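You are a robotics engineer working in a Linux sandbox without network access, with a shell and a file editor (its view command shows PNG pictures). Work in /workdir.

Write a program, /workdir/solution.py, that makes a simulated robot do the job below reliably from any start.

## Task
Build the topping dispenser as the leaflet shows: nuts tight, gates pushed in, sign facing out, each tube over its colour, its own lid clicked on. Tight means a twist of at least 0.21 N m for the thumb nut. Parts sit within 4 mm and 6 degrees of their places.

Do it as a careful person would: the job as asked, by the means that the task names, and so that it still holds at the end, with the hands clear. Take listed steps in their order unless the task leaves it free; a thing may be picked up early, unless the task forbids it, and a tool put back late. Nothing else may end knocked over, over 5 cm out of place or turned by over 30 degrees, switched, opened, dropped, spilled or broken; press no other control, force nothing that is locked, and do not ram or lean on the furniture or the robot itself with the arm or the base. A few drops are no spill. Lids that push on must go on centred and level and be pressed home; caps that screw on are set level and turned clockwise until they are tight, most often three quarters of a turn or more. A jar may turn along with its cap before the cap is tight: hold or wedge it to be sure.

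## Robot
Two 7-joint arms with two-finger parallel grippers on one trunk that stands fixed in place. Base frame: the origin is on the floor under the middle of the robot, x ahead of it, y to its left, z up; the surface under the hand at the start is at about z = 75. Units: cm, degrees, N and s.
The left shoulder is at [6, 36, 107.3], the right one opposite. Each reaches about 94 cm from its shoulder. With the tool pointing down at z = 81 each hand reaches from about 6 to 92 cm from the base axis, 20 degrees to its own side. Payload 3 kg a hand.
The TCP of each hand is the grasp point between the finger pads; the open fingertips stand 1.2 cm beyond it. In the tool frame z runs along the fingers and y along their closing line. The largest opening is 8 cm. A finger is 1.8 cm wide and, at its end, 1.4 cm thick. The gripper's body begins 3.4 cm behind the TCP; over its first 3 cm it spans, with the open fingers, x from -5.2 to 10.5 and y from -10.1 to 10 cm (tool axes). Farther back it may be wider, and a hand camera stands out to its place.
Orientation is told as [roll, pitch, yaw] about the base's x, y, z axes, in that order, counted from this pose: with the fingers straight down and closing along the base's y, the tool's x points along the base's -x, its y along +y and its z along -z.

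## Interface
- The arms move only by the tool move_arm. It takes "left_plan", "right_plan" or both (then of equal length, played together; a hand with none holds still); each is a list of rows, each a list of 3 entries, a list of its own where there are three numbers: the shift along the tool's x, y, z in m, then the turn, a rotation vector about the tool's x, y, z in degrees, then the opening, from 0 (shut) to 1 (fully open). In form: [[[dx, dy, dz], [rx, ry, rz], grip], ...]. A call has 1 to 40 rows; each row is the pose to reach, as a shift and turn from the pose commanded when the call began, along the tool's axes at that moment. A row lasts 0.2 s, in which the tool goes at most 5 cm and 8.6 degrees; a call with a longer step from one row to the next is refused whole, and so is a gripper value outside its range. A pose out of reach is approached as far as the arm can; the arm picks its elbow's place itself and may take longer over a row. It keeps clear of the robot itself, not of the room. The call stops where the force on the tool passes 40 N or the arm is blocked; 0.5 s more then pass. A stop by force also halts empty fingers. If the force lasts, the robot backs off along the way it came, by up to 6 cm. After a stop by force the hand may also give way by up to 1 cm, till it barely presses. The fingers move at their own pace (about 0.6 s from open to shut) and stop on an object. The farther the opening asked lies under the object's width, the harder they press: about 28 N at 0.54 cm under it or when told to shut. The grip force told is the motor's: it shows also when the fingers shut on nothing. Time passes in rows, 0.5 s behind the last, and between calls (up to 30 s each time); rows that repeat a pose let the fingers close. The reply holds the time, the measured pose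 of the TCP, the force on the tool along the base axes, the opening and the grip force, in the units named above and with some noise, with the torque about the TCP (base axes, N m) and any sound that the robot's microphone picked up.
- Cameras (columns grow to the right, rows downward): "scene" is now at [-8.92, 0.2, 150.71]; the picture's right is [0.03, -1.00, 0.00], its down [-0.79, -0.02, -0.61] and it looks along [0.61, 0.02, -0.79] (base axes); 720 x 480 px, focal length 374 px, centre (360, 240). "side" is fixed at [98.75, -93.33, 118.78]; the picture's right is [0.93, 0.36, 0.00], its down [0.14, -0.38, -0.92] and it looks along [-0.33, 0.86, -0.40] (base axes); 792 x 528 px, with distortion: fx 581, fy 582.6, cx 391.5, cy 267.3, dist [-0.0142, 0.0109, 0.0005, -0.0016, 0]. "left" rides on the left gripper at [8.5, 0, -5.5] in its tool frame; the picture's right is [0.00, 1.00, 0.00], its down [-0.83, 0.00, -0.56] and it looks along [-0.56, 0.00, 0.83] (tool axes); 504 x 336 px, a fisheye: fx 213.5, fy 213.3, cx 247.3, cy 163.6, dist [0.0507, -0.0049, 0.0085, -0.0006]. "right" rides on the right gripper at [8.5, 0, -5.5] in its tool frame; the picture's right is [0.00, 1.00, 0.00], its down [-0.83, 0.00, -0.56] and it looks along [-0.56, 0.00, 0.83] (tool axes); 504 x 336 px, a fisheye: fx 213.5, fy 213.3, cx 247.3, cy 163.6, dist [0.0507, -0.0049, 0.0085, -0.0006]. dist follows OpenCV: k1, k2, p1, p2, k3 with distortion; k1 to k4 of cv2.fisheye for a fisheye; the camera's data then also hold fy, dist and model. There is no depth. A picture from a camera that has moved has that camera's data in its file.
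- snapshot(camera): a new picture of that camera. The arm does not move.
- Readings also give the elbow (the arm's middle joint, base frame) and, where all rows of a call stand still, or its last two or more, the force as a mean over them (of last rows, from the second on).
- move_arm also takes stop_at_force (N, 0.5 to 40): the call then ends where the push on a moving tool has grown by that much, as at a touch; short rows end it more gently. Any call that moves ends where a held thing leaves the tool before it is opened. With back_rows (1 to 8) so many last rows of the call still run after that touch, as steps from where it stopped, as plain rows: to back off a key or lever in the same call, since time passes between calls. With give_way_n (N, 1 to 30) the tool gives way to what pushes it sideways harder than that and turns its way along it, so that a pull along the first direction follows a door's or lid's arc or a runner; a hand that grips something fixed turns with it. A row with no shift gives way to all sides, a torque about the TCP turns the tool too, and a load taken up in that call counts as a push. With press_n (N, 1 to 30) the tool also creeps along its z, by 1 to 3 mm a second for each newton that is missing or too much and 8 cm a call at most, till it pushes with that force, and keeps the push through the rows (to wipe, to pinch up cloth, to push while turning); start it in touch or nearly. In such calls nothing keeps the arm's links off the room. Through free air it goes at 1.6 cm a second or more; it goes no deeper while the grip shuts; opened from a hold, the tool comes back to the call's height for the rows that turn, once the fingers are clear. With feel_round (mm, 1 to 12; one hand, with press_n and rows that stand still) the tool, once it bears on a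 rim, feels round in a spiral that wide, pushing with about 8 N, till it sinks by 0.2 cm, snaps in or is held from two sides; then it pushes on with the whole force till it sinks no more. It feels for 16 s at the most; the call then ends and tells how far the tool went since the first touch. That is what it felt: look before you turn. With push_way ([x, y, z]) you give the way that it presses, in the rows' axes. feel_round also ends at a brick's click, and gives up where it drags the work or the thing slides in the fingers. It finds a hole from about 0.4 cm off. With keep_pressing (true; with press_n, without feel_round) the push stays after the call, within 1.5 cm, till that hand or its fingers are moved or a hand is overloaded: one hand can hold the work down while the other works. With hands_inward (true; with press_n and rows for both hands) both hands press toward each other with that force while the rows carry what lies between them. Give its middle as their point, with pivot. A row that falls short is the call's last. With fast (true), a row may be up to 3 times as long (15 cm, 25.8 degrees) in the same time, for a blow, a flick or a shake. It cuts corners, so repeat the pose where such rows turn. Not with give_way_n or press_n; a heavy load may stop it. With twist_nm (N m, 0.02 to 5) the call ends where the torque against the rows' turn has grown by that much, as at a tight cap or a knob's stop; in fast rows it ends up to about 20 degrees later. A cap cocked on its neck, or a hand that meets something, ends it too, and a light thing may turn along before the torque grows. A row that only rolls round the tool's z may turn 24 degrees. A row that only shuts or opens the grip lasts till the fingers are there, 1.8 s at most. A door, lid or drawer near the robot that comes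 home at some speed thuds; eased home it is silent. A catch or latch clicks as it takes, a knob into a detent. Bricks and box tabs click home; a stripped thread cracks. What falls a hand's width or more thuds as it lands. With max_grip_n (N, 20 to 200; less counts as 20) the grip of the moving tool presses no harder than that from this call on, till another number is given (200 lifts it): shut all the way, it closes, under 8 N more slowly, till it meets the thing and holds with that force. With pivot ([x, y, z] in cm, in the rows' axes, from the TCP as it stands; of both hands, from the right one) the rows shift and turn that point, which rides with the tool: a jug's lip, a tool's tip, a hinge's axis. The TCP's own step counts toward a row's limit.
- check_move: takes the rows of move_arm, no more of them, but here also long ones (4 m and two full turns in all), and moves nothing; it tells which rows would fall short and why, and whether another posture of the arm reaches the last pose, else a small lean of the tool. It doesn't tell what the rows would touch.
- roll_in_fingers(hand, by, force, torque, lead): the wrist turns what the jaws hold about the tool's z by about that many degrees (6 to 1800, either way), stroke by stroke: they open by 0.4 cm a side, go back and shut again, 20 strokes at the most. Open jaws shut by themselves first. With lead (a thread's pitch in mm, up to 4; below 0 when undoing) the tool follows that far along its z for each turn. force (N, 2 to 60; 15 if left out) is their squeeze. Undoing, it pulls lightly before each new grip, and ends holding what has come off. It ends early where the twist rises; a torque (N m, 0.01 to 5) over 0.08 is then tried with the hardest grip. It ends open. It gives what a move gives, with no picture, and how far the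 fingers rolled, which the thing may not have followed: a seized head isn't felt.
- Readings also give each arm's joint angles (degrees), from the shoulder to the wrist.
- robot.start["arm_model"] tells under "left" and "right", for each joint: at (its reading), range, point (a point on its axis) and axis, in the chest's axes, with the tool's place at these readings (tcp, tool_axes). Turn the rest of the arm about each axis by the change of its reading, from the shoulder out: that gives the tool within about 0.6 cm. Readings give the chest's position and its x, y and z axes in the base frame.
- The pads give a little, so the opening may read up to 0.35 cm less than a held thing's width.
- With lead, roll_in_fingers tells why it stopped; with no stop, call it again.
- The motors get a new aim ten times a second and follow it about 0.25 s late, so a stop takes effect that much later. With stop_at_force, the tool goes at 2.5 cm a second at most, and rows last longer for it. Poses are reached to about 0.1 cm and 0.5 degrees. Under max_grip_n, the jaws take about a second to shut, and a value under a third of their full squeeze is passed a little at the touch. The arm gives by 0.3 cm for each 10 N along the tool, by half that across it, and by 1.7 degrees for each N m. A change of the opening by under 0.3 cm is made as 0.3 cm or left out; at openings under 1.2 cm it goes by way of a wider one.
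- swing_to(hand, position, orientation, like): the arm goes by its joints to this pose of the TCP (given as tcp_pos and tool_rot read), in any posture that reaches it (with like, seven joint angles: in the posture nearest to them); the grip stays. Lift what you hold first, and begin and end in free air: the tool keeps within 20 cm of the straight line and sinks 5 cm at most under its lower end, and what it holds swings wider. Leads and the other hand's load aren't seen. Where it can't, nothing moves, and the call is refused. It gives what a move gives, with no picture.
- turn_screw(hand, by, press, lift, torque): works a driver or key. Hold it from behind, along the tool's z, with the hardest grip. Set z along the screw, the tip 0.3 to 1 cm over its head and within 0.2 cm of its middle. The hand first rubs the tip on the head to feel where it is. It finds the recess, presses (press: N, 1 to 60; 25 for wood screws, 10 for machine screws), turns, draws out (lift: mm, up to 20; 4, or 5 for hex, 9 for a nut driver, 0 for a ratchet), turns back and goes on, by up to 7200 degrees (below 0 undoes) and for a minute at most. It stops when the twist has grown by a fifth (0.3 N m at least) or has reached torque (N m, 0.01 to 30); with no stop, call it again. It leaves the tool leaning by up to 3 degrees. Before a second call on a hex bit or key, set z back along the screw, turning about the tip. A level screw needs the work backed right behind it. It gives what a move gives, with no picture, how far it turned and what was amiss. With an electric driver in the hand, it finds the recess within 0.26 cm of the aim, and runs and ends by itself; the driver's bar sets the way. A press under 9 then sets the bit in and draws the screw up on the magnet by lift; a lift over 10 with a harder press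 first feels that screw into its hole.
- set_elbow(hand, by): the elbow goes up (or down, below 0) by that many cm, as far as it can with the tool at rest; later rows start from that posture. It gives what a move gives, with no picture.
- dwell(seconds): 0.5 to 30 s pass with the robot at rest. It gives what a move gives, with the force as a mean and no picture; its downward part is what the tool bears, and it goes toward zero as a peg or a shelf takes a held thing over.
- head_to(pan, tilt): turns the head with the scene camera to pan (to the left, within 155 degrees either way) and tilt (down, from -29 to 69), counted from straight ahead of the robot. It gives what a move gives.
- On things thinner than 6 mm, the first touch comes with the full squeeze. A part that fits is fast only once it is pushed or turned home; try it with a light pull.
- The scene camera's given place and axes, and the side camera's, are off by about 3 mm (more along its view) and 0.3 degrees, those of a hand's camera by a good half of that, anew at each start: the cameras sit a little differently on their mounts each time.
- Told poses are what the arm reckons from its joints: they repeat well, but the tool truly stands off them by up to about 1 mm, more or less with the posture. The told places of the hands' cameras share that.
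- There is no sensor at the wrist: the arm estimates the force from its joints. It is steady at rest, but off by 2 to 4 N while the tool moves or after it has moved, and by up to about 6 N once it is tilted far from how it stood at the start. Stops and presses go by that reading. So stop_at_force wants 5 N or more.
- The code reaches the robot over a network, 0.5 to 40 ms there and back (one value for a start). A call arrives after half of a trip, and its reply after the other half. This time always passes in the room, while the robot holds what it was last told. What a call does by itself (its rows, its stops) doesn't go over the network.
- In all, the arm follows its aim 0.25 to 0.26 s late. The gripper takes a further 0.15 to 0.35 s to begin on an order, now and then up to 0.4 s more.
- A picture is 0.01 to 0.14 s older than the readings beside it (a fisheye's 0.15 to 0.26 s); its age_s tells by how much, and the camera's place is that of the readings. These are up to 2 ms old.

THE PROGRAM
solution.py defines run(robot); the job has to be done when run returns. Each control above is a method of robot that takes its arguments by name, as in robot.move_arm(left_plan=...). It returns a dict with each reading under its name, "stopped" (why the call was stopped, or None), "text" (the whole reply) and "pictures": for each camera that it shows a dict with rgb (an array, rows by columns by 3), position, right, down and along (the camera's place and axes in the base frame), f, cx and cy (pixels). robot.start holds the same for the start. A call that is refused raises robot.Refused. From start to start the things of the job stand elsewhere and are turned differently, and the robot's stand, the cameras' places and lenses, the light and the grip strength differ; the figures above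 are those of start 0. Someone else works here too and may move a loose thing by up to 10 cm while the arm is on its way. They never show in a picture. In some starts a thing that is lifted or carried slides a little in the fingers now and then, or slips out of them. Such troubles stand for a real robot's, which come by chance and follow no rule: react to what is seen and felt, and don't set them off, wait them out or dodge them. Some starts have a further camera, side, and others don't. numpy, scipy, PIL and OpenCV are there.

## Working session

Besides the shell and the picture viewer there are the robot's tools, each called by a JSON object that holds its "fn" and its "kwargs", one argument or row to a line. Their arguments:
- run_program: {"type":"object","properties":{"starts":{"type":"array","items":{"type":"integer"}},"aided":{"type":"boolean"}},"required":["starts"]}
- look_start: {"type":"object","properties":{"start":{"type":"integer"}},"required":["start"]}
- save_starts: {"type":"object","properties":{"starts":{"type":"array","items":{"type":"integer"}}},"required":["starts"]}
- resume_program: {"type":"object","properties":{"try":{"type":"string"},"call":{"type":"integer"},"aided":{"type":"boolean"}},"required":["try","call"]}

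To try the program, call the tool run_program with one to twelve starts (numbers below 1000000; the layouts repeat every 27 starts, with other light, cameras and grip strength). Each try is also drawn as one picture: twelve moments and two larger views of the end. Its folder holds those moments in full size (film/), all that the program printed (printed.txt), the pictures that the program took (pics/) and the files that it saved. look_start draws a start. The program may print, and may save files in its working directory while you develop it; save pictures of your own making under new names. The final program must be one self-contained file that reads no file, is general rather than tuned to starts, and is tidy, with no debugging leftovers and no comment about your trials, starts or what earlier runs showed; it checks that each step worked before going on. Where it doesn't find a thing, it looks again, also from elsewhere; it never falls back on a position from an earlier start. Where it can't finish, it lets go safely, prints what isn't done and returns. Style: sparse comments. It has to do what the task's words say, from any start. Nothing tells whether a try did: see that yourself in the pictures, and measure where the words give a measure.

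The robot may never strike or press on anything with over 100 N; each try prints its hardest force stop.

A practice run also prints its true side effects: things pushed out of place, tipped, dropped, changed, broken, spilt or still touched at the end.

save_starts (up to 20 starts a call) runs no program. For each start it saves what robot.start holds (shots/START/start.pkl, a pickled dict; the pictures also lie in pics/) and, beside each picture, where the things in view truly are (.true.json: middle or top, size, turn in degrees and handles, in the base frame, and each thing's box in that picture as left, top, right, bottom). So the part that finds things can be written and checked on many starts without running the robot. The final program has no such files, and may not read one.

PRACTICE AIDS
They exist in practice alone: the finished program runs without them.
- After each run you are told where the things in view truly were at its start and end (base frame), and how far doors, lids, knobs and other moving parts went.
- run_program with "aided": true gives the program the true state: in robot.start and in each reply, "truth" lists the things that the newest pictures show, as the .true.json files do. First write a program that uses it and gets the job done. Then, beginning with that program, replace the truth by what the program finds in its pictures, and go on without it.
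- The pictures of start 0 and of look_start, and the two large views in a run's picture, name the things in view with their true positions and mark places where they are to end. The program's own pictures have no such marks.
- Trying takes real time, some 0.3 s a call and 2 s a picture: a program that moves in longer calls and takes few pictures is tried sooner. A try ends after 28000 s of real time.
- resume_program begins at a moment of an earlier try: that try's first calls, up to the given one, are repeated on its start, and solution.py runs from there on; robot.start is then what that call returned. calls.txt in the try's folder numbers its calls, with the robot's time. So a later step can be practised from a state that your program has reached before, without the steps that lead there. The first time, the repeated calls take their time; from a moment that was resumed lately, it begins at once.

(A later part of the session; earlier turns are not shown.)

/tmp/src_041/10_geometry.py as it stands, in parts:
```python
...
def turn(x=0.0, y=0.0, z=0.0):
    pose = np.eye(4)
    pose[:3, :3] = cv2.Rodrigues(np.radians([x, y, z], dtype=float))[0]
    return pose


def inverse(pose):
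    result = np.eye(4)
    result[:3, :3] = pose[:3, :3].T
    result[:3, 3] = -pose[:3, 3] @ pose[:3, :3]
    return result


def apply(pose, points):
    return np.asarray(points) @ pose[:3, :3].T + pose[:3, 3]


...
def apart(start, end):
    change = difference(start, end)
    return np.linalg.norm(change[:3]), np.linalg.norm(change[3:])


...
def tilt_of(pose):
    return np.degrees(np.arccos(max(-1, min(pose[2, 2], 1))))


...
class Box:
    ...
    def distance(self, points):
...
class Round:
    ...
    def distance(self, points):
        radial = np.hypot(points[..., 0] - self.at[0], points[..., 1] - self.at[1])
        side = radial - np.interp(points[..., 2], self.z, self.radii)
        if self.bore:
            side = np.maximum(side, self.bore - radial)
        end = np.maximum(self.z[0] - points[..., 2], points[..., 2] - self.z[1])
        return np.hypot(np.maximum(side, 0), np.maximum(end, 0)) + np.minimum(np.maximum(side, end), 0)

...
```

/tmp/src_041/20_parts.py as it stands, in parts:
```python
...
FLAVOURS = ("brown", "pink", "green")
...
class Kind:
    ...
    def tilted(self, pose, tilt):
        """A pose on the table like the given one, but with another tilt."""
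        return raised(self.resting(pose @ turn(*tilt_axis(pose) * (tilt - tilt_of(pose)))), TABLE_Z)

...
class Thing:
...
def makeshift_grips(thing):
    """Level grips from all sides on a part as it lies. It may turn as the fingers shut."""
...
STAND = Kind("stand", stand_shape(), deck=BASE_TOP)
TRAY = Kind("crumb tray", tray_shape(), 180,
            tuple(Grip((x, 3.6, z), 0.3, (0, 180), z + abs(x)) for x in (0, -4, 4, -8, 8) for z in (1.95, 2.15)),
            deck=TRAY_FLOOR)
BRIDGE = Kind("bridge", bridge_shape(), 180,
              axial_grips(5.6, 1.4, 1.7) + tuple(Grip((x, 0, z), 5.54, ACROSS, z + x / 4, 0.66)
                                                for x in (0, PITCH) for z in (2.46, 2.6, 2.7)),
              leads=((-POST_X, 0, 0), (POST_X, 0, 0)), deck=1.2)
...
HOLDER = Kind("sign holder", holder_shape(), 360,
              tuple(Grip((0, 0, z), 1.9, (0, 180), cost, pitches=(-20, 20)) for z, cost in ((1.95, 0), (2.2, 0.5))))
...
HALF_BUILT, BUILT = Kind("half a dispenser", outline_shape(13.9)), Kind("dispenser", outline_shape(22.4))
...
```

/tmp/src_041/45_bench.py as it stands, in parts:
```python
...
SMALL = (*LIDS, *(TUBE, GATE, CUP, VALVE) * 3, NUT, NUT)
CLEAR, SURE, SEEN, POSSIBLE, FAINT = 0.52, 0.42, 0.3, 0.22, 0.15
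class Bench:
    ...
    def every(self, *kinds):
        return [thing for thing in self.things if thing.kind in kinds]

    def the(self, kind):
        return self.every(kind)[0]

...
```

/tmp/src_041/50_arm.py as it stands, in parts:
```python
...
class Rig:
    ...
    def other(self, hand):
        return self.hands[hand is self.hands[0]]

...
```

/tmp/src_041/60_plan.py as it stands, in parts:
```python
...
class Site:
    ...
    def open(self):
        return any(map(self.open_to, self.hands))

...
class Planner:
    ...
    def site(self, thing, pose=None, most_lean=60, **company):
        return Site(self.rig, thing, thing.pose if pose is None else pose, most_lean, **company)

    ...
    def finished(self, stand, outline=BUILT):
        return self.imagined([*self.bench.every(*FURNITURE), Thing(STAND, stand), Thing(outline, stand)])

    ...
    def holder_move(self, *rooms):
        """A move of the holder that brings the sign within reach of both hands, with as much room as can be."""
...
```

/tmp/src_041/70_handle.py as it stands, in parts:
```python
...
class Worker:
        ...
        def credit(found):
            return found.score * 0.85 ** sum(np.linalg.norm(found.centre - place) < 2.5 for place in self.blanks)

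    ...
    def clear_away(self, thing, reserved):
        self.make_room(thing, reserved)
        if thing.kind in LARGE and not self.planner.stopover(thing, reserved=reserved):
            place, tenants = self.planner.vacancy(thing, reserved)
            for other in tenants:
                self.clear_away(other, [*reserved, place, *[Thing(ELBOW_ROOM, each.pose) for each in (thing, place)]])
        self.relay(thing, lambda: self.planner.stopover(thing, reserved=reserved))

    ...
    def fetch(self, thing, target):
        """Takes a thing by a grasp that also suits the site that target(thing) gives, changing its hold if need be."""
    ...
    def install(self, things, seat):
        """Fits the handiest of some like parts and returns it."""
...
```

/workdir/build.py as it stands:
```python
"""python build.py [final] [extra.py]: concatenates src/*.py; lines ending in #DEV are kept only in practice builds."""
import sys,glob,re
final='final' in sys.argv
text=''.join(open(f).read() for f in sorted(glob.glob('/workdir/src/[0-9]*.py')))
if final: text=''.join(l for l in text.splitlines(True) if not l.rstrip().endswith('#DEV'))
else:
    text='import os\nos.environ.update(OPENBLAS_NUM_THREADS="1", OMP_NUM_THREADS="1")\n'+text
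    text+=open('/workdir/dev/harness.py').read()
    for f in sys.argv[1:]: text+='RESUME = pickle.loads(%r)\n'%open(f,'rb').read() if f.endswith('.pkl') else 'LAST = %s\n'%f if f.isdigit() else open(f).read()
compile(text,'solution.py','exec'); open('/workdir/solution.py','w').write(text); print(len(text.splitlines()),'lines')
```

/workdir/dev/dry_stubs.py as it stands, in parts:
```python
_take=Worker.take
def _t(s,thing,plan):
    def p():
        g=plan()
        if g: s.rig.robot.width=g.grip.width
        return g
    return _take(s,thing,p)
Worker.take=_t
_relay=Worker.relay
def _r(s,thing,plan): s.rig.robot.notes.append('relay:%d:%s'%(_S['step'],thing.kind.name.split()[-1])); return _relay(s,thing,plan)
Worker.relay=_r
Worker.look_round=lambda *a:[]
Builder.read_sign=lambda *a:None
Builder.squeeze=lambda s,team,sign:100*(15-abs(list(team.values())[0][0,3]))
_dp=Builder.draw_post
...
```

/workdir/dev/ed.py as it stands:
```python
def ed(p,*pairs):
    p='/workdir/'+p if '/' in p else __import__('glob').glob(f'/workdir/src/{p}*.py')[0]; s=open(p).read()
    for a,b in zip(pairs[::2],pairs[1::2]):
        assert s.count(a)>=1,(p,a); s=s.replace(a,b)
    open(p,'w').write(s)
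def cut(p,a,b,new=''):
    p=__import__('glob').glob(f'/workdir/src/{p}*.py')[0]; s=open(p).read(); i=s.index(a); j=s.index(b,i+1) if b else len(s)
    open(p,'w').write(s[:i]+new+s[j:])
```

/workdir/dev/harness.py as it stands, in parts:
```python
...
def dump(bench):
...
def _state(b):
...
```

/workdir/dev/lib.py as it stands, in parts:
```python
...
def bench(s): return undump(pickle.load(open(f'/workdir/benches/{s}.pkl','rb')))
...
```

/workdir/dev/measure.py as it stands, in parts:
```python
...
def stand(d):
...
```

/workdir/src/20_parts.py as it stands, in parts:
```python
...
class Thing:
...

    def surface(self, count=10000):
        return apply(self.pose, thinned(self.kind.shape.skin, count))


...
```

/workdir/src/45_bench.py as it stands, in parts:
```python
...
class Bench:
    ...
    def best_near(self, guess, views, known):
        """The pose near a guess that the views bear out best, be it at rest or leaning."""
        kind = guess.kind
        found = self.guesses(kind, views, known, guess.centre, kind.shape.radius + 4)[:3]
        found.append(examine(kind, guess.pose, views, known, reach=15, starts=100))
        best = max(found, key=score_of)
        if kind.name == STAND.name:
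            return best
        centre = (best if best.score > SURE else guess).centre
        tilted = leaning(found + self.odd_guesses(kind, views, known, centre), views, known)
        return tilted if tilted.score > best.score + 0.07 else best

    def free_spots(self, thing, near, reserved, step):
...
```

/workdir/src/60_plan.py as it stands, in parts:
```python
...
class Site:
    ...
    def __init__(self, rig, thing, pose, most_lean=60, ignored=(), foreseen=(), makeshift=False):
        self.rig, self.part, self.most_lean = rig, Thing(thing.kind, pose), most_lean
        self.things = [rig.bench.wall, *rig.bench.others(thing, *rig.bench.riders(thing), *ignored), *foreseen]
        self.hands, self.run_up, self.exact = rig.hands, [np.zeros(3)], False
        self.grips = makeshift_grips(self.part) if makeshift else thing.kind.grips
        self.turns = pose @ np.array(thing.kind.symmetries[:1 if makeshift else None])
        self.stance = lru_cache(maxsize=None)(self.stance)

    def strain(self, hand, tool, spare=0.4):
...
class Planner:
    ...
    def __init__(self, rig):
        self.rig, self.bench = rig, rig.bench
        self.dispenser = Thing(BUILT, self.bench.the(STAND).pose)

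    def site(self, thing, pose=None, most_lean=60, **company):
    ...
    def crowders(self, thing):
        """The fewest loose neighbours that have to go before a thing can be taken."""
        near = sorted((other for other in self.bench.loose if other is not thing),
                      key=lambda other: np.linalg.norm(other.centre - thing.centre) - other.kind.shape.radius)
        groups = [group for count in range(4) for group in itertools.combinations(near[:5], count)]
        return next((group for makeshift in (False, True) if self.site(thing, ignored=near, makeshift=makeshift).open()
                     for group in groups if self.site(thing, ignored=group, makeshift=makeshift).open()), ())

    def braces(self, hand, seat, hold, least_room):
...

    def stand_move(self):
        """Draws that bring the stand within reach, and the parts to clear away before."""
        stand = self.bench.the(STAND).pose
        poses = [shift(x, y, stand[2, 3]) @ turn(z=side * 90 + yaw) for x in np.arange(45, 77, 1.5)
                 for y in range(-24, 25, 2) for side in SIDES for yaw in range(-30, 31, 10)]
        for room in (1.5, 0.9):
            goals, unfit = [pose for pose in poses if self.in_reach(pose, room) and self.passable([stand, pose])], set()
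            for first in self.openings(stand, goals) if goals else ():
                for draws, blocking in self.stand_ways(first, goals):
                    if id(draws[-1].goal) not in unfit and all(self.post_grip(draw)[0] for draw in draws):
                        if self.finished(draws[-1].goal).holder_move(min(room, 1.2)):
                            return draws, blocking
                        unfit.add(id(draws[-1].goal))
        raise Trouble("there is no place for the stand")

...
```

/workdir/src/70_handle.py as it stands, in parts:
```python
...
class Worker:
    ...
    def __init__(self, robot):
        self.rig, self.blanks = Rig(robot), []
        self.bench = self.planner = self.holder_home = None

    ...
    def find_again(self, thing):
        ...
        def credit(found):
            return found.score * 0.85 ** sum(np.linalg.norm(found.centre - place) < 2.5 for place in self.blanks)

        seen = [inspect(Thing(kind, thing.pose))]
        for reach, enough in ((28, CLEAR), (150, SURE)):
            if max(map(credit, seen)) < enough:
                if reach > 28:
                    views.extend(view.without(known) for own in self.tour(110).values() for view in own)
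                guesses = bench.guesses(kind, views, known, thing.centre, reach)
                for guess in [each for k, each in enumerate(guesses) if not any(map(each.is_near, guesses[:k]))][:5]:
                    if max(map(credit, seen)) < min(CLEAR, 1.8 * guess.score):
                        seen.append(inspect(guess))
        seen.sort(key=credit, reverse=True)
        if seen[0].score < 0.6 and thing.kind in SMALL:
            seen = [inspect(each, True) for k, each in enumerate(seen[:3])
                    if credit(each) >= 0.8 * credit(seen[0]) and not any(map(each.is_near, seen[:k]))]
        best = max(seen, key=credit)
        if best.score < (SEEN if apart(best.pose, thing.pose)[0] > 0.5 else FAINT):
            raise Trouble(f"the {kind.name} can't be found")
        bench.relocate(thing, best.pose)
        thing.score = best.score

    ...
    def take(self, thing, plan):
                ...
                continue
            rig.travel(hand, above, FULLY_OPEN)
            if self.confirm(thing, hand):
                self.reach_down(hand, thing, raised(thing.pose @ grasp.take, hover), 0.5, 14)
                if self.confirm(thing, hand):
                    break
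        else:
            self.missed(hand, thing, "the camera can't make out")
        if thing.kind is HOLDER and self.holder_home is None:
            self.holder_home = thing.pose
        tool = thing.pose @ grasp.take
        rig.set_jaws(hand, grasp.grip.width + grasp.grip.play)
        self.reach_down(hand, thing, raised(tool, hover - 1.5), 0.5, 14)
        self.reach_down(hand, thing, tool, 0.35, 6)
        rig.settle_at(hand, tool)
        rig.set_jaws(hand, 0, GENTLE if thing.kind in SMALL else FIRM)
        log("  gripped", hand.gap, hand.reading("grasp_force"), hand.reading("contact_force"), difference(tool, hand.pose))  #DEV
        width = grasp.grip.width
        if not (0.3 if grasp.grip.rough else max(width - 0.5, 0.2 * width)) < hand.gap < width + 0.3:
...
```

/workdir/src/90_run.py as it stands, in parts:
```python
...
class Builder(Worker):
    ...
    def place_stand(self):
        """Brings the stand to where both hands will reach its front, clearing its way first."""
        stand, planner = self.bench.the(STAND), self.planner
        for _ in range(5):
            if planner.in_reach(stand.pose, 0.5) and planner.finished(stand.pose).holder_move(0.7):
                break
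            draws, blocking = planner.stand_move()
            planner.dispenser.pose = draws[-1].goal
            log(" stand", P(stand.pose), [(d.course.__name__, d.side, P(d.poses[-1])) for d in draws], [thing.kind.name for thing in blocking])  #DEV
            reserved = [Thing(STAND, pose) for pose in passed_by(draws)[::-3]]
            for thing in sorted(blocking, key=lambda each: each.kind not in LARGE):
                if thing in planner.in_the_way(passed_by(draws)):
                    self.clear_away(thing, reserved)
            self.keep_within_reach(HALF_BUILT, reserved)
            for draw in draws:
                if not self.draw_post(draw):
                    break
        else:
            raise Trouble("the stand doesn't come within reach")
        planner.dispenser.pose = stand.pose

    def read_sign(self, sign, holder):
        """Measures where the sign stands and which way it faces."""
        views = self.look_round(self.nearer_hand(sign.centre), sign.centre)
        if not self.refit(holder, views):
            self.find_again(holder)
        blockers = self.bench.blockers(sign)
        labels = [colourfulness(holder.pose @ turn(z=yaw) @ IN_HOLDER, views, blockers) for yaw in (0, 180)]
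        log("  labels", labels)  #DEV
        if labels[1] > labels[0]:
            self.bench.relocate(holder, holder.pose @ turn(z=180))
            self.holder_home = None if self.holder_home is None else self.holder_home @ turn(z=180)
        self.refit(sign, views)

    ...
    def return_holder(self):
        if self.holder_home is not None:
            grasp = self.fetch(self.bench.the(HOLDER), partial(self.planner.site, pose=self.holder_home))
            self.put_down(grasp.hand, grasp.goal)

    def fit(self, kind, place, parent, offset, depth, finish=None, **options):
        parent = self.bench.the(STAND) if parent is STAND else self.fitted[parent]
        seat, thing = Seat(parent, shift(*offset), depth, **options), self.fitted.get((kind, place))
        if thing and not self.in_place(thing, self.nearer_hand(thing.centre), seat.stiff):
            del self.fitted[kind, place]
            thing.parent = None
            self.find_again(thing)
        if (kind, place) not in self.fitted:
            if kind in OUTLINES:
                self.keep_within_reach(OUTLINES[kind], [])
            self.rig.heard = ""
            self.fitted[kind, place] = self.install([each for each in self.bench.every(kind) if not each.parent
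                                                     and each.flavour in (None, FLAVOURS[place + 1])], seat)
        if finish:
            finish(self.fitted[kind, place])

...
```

```bash
cd /workdir && cat > /tmp/e.py <<'E'
exec(open('dev/ed.py').read())
ed('20', '''    def surface(self, count=10000):
''','''    def bears(self, other):
        x, y, z = apply(inverse(self.pose), other.centre)
        return z > (self.kind.deck or np.inf) and self.kind.shape.distance(np.array([(x, y, 0.1)]))[0] < 0

    def surface(self, count=10000):
''')
ed('60', '''        self.grips = makeshift_grips(self.part) if makeshift else thing.kind.grips
''','''        self.grips = makeshift_grips(self.part) if makeshift else thing.kind.grips
        if pose is thing.pose and any(other.kind in SMALL and thing.bears(other) for other in self.things):
            self.grips = ()
''',
'''        self.dispenser = Thing(BUILT, self.bench.the(STAND).pose)
''','''        self.dispenser, self.holder_home = Thing(BUILT, self.bench.the(STAND).pose), None
''',
'''        """The fewest loose neighbours that have to go before a thing can be taken."""
        near = sorted((other for other in self.bench.loose if other is not thing),
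                      key=lambda other: np.linalg.norm(other.centre - thing.centre) - other.kind.shape.radius)
        groups = [group for count in range(4) for group in itertools.combinations(near[:5], count)]
        return next((group for makeshift in (False, True) if self.site(thing, ignored=near, makeshift=makeshift).open()
                     for group in groups if self.site(thing, ignored=group, makeshift=makeshift).open()), ())
''','''        """The fewest neighbours that have to go before a thing can be taken, small ones if they will do."""
        for kinds, makeshift in itertools.product((SMALL, (*SMALL, TRAY, BRIDGE, HOLDER)), (False, True)):
            near = sorted((other for other in self.bench.every(*kinds) if other is not thing and not other.parent),
                          key=lambda other: thing.distance(other.surface(60)).min())
            if self.site(thing, ignored=near, makeshift=makeshift).open():
                for group in (group for count in range(4) for group in itertools.combinations(near[:5], count)):
                    if self.site(thing, ignored=group, makeshift=makeshift).open():
                        return group
        return ()
''',
'''                        if self.finished(draws[-1].goal).holder_move(min(room, 1.2)):
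''','''                        if self.suits_holder(draws[-1].goal, min(room, 1.2)):
''',
'''    def stand_move(self):
''','''    def suits_holder(self, stand, room):
        """Whether a dispenser in this pose lets the sign be taken and its holder be put back."""
        later, holder = self.finished(stand), self.bench.the(HOLDER)
        home = Thing(HOLDER, holder.pose if self.holder_home is None else self.holder_home)
        return (Thing(STAND, stand).distance(home.surface(100)).min() > 0.3 and later.site(holder, home.pose).open()
                and later.holder_move(room))

    def stand_move(self):
''')
ed('70', 'self.bench = self.planner = self.holder_home = None','self.bench = self.planner = None',
'''        if thing.kind is HOLDER and self.holder_home is None:
            self.holder_home = thing.pose
''','''        if thing.kind is HOLDER and self.planner.holder_home is None:
            self.planner.holder_home = thing.pose
''',
'''            return found.score * 0.85 ** sum(np.linalg.norm(found.centre - place) < 2.5 for place in self.blanks)
''','''            refuted = sum(np.linalg.norm(found.centre - place) < 2.5 for place in self.blanks)
            return (found.score + 0.1 * (max(apart(found.pose, thing.pose) / np.array((1.5, 5))) < 1)) * 0.85 ** refuted
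''')
ed('90', 'planner.finished(stand.pose).holder_move(0.7):','planner.suits_holder(stand.pose, 0.7):',
'''            self.holder_home = None if self.holder_home is None else self.holder_home @ turn(z=180)
''','''            if self.planner.holder_home is not None:
                self.planner.holder_home = self.planner.holder_home @ turn(z=180)
''',
'''        if self.holder_home is not None:
            grasp = self.fetch(self.bench.the(HOLDER), partial(self.planner.site, pose=self.holder_home))
''','''        if self.planner.holder_home is not None:
            grasp = self.fetch(self.bench.the(HOLDER), partial(self.planner.site, pose=self.planner.holder_home))
''',
'''            self.rig.heard = ""
            self.fitted[kind, place] = self.install([each for each in self.bench.every(kind) if not each.parent
                                                     and each.flavour in (None, FLAVOURS[place + 1])], seat)
''','''            spare = [each for each in self.bench.every(kind) if not each.parent and each.flavour in (None, FLAVOURS[place + 1])]
            strays = list(filter(self.bench.the(STAND).bears, self.bench.loose))
            for stray in strays:
                if stray not in spare:
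                    self.clear_away(stray, [])
            self.rig.heard = ""
            self.fitted[kind, place] = self.install([each for each in spare if each in strays] or spare, seat)
''')
ed('45','''        return tilted if tilted.score > best.score + 0.07 else best
''','''        if tilt_of(tilted.pose) < 10 and all(other.distance(tilted.surface(200)).min() > 1 for other in known):
            tilted.pose = kind.tilted(tilted.pose, 0)
        return tilted if tilted.score > best.score + 0.07 else best
''')
E
python /tmp/e.py; grep -n "holder_home" dev/*.py | cut -c1-260; grep -n -A8 "^def apart\|^def tilt_axis" src/10_geometry.py; grep -n -A7 "def distance" src/10_geometry.py | tail -22
```

```text
dev/solution_037.py:1946:        self.bench = self.planner = self.holder_home = None
dev/solution_037.py:2089:        if thing.kind is HOLDER and self.holder_home is None:
dev/solution_037.py:2090:            self.holder_home = thing.pose
dev/solution_037.py:2493:            self.holder_home = None if self.holder_home is None else self.holder_home @ turn(z=180)
dev/solution_037.py:2590:        if self.holder_home is not None:
dev/solution_037.py:2591:            grasp = self.fetch(self.bench.the(HOLDER), partial(self.planner.site, pose=self.holder_home))
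dev/solution_039.py:1953:        self.bench = self.planner = self.holder_home = None
dev/solution_039.py:2110:        if thing.kind is HOLDER and self.holder_home is None:
dev/solution_039.py:2111:            self.holder_home = thing.pose
dev/solution_039.py:2524:            self.holder_home = None if self.holder_home is None else self.holder_home @ turn(z=180)
dev/solution_039.py:2623:        if self.holder_home is not None:
dev/solution_039.py:2624:            grasp = self.fetch(self.bench.the(HOLDER), partial(self.planner.site, pose=self.holder_home))
72:def apart(start, end):
73-    change = difference(start, end)
74-    return np.linalg.norm(change[:3]), np.linalg.norm(change[3:])
75-
76-
77-def between(start, end, step, turn_step, long_way=False):
78-    change = difference(start, end)
79-    if long_way:
80-        change[3:] -= 360 * unit(change[3:])
--
98:def tilt_axis(pose):
99-    """The axis of its own about which a pose is tilted."""
100-    return unit(np.cross(pose[2, :3], UP) + (1e-4, 0, 0))
101-
102-
103-def wrapped(angle, period=360):
104-    return (angle + period / 2) % period - period / 2
105-
106-
186-            side = np.maximum(side, self.bore - radial)
187-        end = np.maximum(self.z[0] - points[..., 2], points[..., 2] - self.z[1])
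188-        return np.hypot(np.maximum(side, 0), np.maximum(end, 0)) + np.minimum(np.maximum(side, end), 0)
189-
--
228:    def distance(self, points):
229-        return np.min([solid.distance(points) for solid in self.solids], axis=0)
230-
231-    def hides(self, points, eye):
232-        return np.any([solid.hides(points, eye) for solid in self.solids], axis=0)
233-
234-    @cached_property
235-    def creases(self):
--
292:    def distance(self, points):
293-        return np.min([shape.distance(apply(inverse(pose), points)) for shape, pose in self.members], axis=0)
294-
295-    def hides(self, points, eye):
296-        return np.any([shape.hides(apply(inverse(pose), points), apply(inverse(pose), eye))
297-                       for shape, pose in self.members], axis=0)
298-
299-    def all_edges(self, eye):
```

```bash
cd /workdir && cat > /tmp/e.py <<'E'
exec(open('dev/ed.py').read())
ed('70','''            refuted = sum(np.linalg.norm(found.centre - place) < 2.5 for place in self.blanks)
            return (found.score + 0.1 * (max(apart(found.pose, thing.pose) / np.array((1.5, 5))) < 1)) * 0.85 ** refuted
''','''            return found.score * 0.85 ** sum(np.linalg.norm(found.centre - place) < 2.5 for place in self.blanks)

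        def likelihood(found):
            return credit(found) + 0.1 * (np.linalg.norm(found.centre - visited[0]) < 1.5)
''','''        seen.sort(key=credit, reverse=True)
''','''        seen.sort(key=likelihood, reverse=True)
''','''                    if credit(each) >= 0.8 * credit(seen[0]) and not any(map(each.is_near, seen[:k]))]
        best = max(seen, key=credit)
        if best.score < (SEEN if apart(best.pose, thing.pose)[0] > 0.5 else FAINT):
''','''                    if likelihood(each) >= 0.8 * likelihood(seen[0]) and not any(map(each.is_near, seen[:k]))]
        best = max(seen, key=likelihood)
        if best.score < np.interp(np.linalg.norm(best.centre - visited[0]), (0.5, 2.5), (FAINT, SEEN)):
''')
E
python /tmp/e.py; grep -n "def dump\|def undump\|def restore\|def save\|def skip" -A12 dev/harness.py | cut -c1-220 | head -70
```

```text
15:def dump(bench):
16-    if _S['file']:
17-        pickle.dump([(t.kind.name, t.pose, t.score, t.flavour) for t in [bench.table, bench.wall] + bench.things], open('bench_%04d.pkl' % _S['calls'], 'wb'))
18:def undump(rows):
19-    b = Bench.__new__(Bench); b.table, b.wall, *b.things = [Thing(KINDS[r[0]], np.array(r[1]), *r[2:4]) for r in rows]; rim = b.table.surface()[:, :2]; b.area = rim.min(0) - 2, rim.max(0) + 2; return b
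20-def overlay(v, things, s=2, box=None, gamma=.8):
21-    im = cv2.resize(np.clip(255 * (v.rgb[..., ::-1] / 255) ** gamma, 0, 255).astype('u1'), None, fx=s, fy=s, interpolation=cv2.INTER_CUBIC)
22-    v = copy.copy(v); v.carried = []
23-    for t in things:
24-        m = Matches(v, t.kind.shape, t.pose, 4, [(u.kind.shape, u.pose) for u in things if u is not t])
25-        tr = m.trust() / m.weight
26-        for p, w in zip(m.pixels, tr): cv2.circle(im, tuple(np.round((p + .5) * s - .5).astype(int).tolist()), 1 if s > 1 else 0, (0, 255, 0) if w > .4 else (0, 0, 255), -1)
27-    return im if box is None else im[box[1] * s:box[3] * s, box[0] * s:box[2] * s]
28-_call, _look = Rig.call, Rig.look
29-def _flush(rig):
30-    last = _S.pop('view', None)
--
69:def restore(b, st):
70-    b.bench = b.rig.bench = undump(st['things']); b.bench.area = st['area']; b.planner = Planner(b.rig)
71-    T = [b.bench.table, b.bench.wall] + b.bench.things
72-    for t, r in zip(T, st['things']): t.parent = T[r[4]] if r[4] else None
73-    b.fitted = {(KINDS[k], p): T[i] for (k, p), i in st['fitted'].items()}
74-    for h, r in zip(b.rig.hands, st['hands']): h.mount, h.grey, h.opening, h.model = r
75-    vars(b).update(st['rest'])
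76:def skip(b, name):
77-    _S['step'] = _S.get('step', -1) + 1
78-    st = globals().get('RESUME')
79-    if st and _S['step'] < st['step'] or _S['step'] > globals().get('LAST', 99) + 1 or _S['step'] in globals().get('SKIP', ()): return True
80-    if st and _S['step'] == st['step']: restore(b, st)
81-    log('STEP', _S['step'], name)
82-    if b.bench: pickle.dump(_state(b), open('state_%02d.pkl' % _S['step'], 'wb'))
83-    return _S['step'] > globals().get('LAST', 99)
```

```bash
cd /workdir && sed -n 64,68p dev/harness.py | cut -c1-330; python - <<'E'
p='/workdir/dev/harness.py'; s=open(p).read()
s=s.replace("    vars(b).update(st['rest'])\n","    vars(b).update(st['rest']); b.planner.holder_home = st['rest'].get('holder_home')\n")
s=s.replace("    if b.bench: pickle.dump(_state(b)","    b.holder_home = b.planner and b.planner.holder_home\n    if b.bench: pickle.dump(_state(b)")
open(p,'w').write(s)
E
python build.py; cat dev/dryall.sh; (NOSAVE=1 LAST=4 timeout 400 python dev/dry.py 4 2>&1 | tail -4) & (NOSAVE=1 LAST=4 timeout 400 python dev/dry.py 17 2>&1 | tail -4); wait
```

```text
def _state(b):
    T = [b.bench.table, b.bench.wall] + b.bench.things
    return dict(step=_S['step'], calls=_S['calls'], reply={k: v for k, v in b.rig.reply.items() if k.startswith(('left_', 'right_', 'chest'))}, things=[(t.kind.name, t.pose, t.score, t.flavour, T.index(t.parent) if t.parent else None) for t in T], area=b.bench.area,
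        fitted={(k.name, p): T.index(t) for (k, p), t in b.fitted.items()}, hands=[(h.mount, h.grey, h.opening, h.model) for h in b.rig.hands],
        rest={k: v for k, v in vars(b).items() if isinstance(v, np.ndarray)})
2956 lines
#!/bin/bash
cd /workdir; L=${@:-$(seq 0 26)}; echo $L | tr ' ' '\n' | xargs -P 2 -n 1 timeout ${TO:-500} python dev/dry.py 2>&1 | sed -u 's/relay://g; s/ _t / /; s/ _r / /; s/ !\([789]\|1[01]\):bridge-[0-9.]*//g; s/ !1[234]:valve body-0.[0-6]//g' | grep --line-buffered "^[0-9d]\|Error\|src/" | stdbuf -oL cut -c1-260
17 ok calls 139 rows 1033 60s relay:1:holder relay:1:lid relay:1:gate relay:1:cup relay:1:cup t35/56 s43/89 
4 ok calls 128 rows 966 68s relay:1:holder relay:1:nut relay:1:cup relay:1:cup t46/71 s36/72 
```

```bash
cd /workdir && rm -rf /tmp/src_042 && cp -r src /tmp/src_042 && (NOSAVE=1 TO=900 nohup nice dev/dryall.sh > /tmp/dry_042.txt 2>&1 &)
```

```text
(no output)
```

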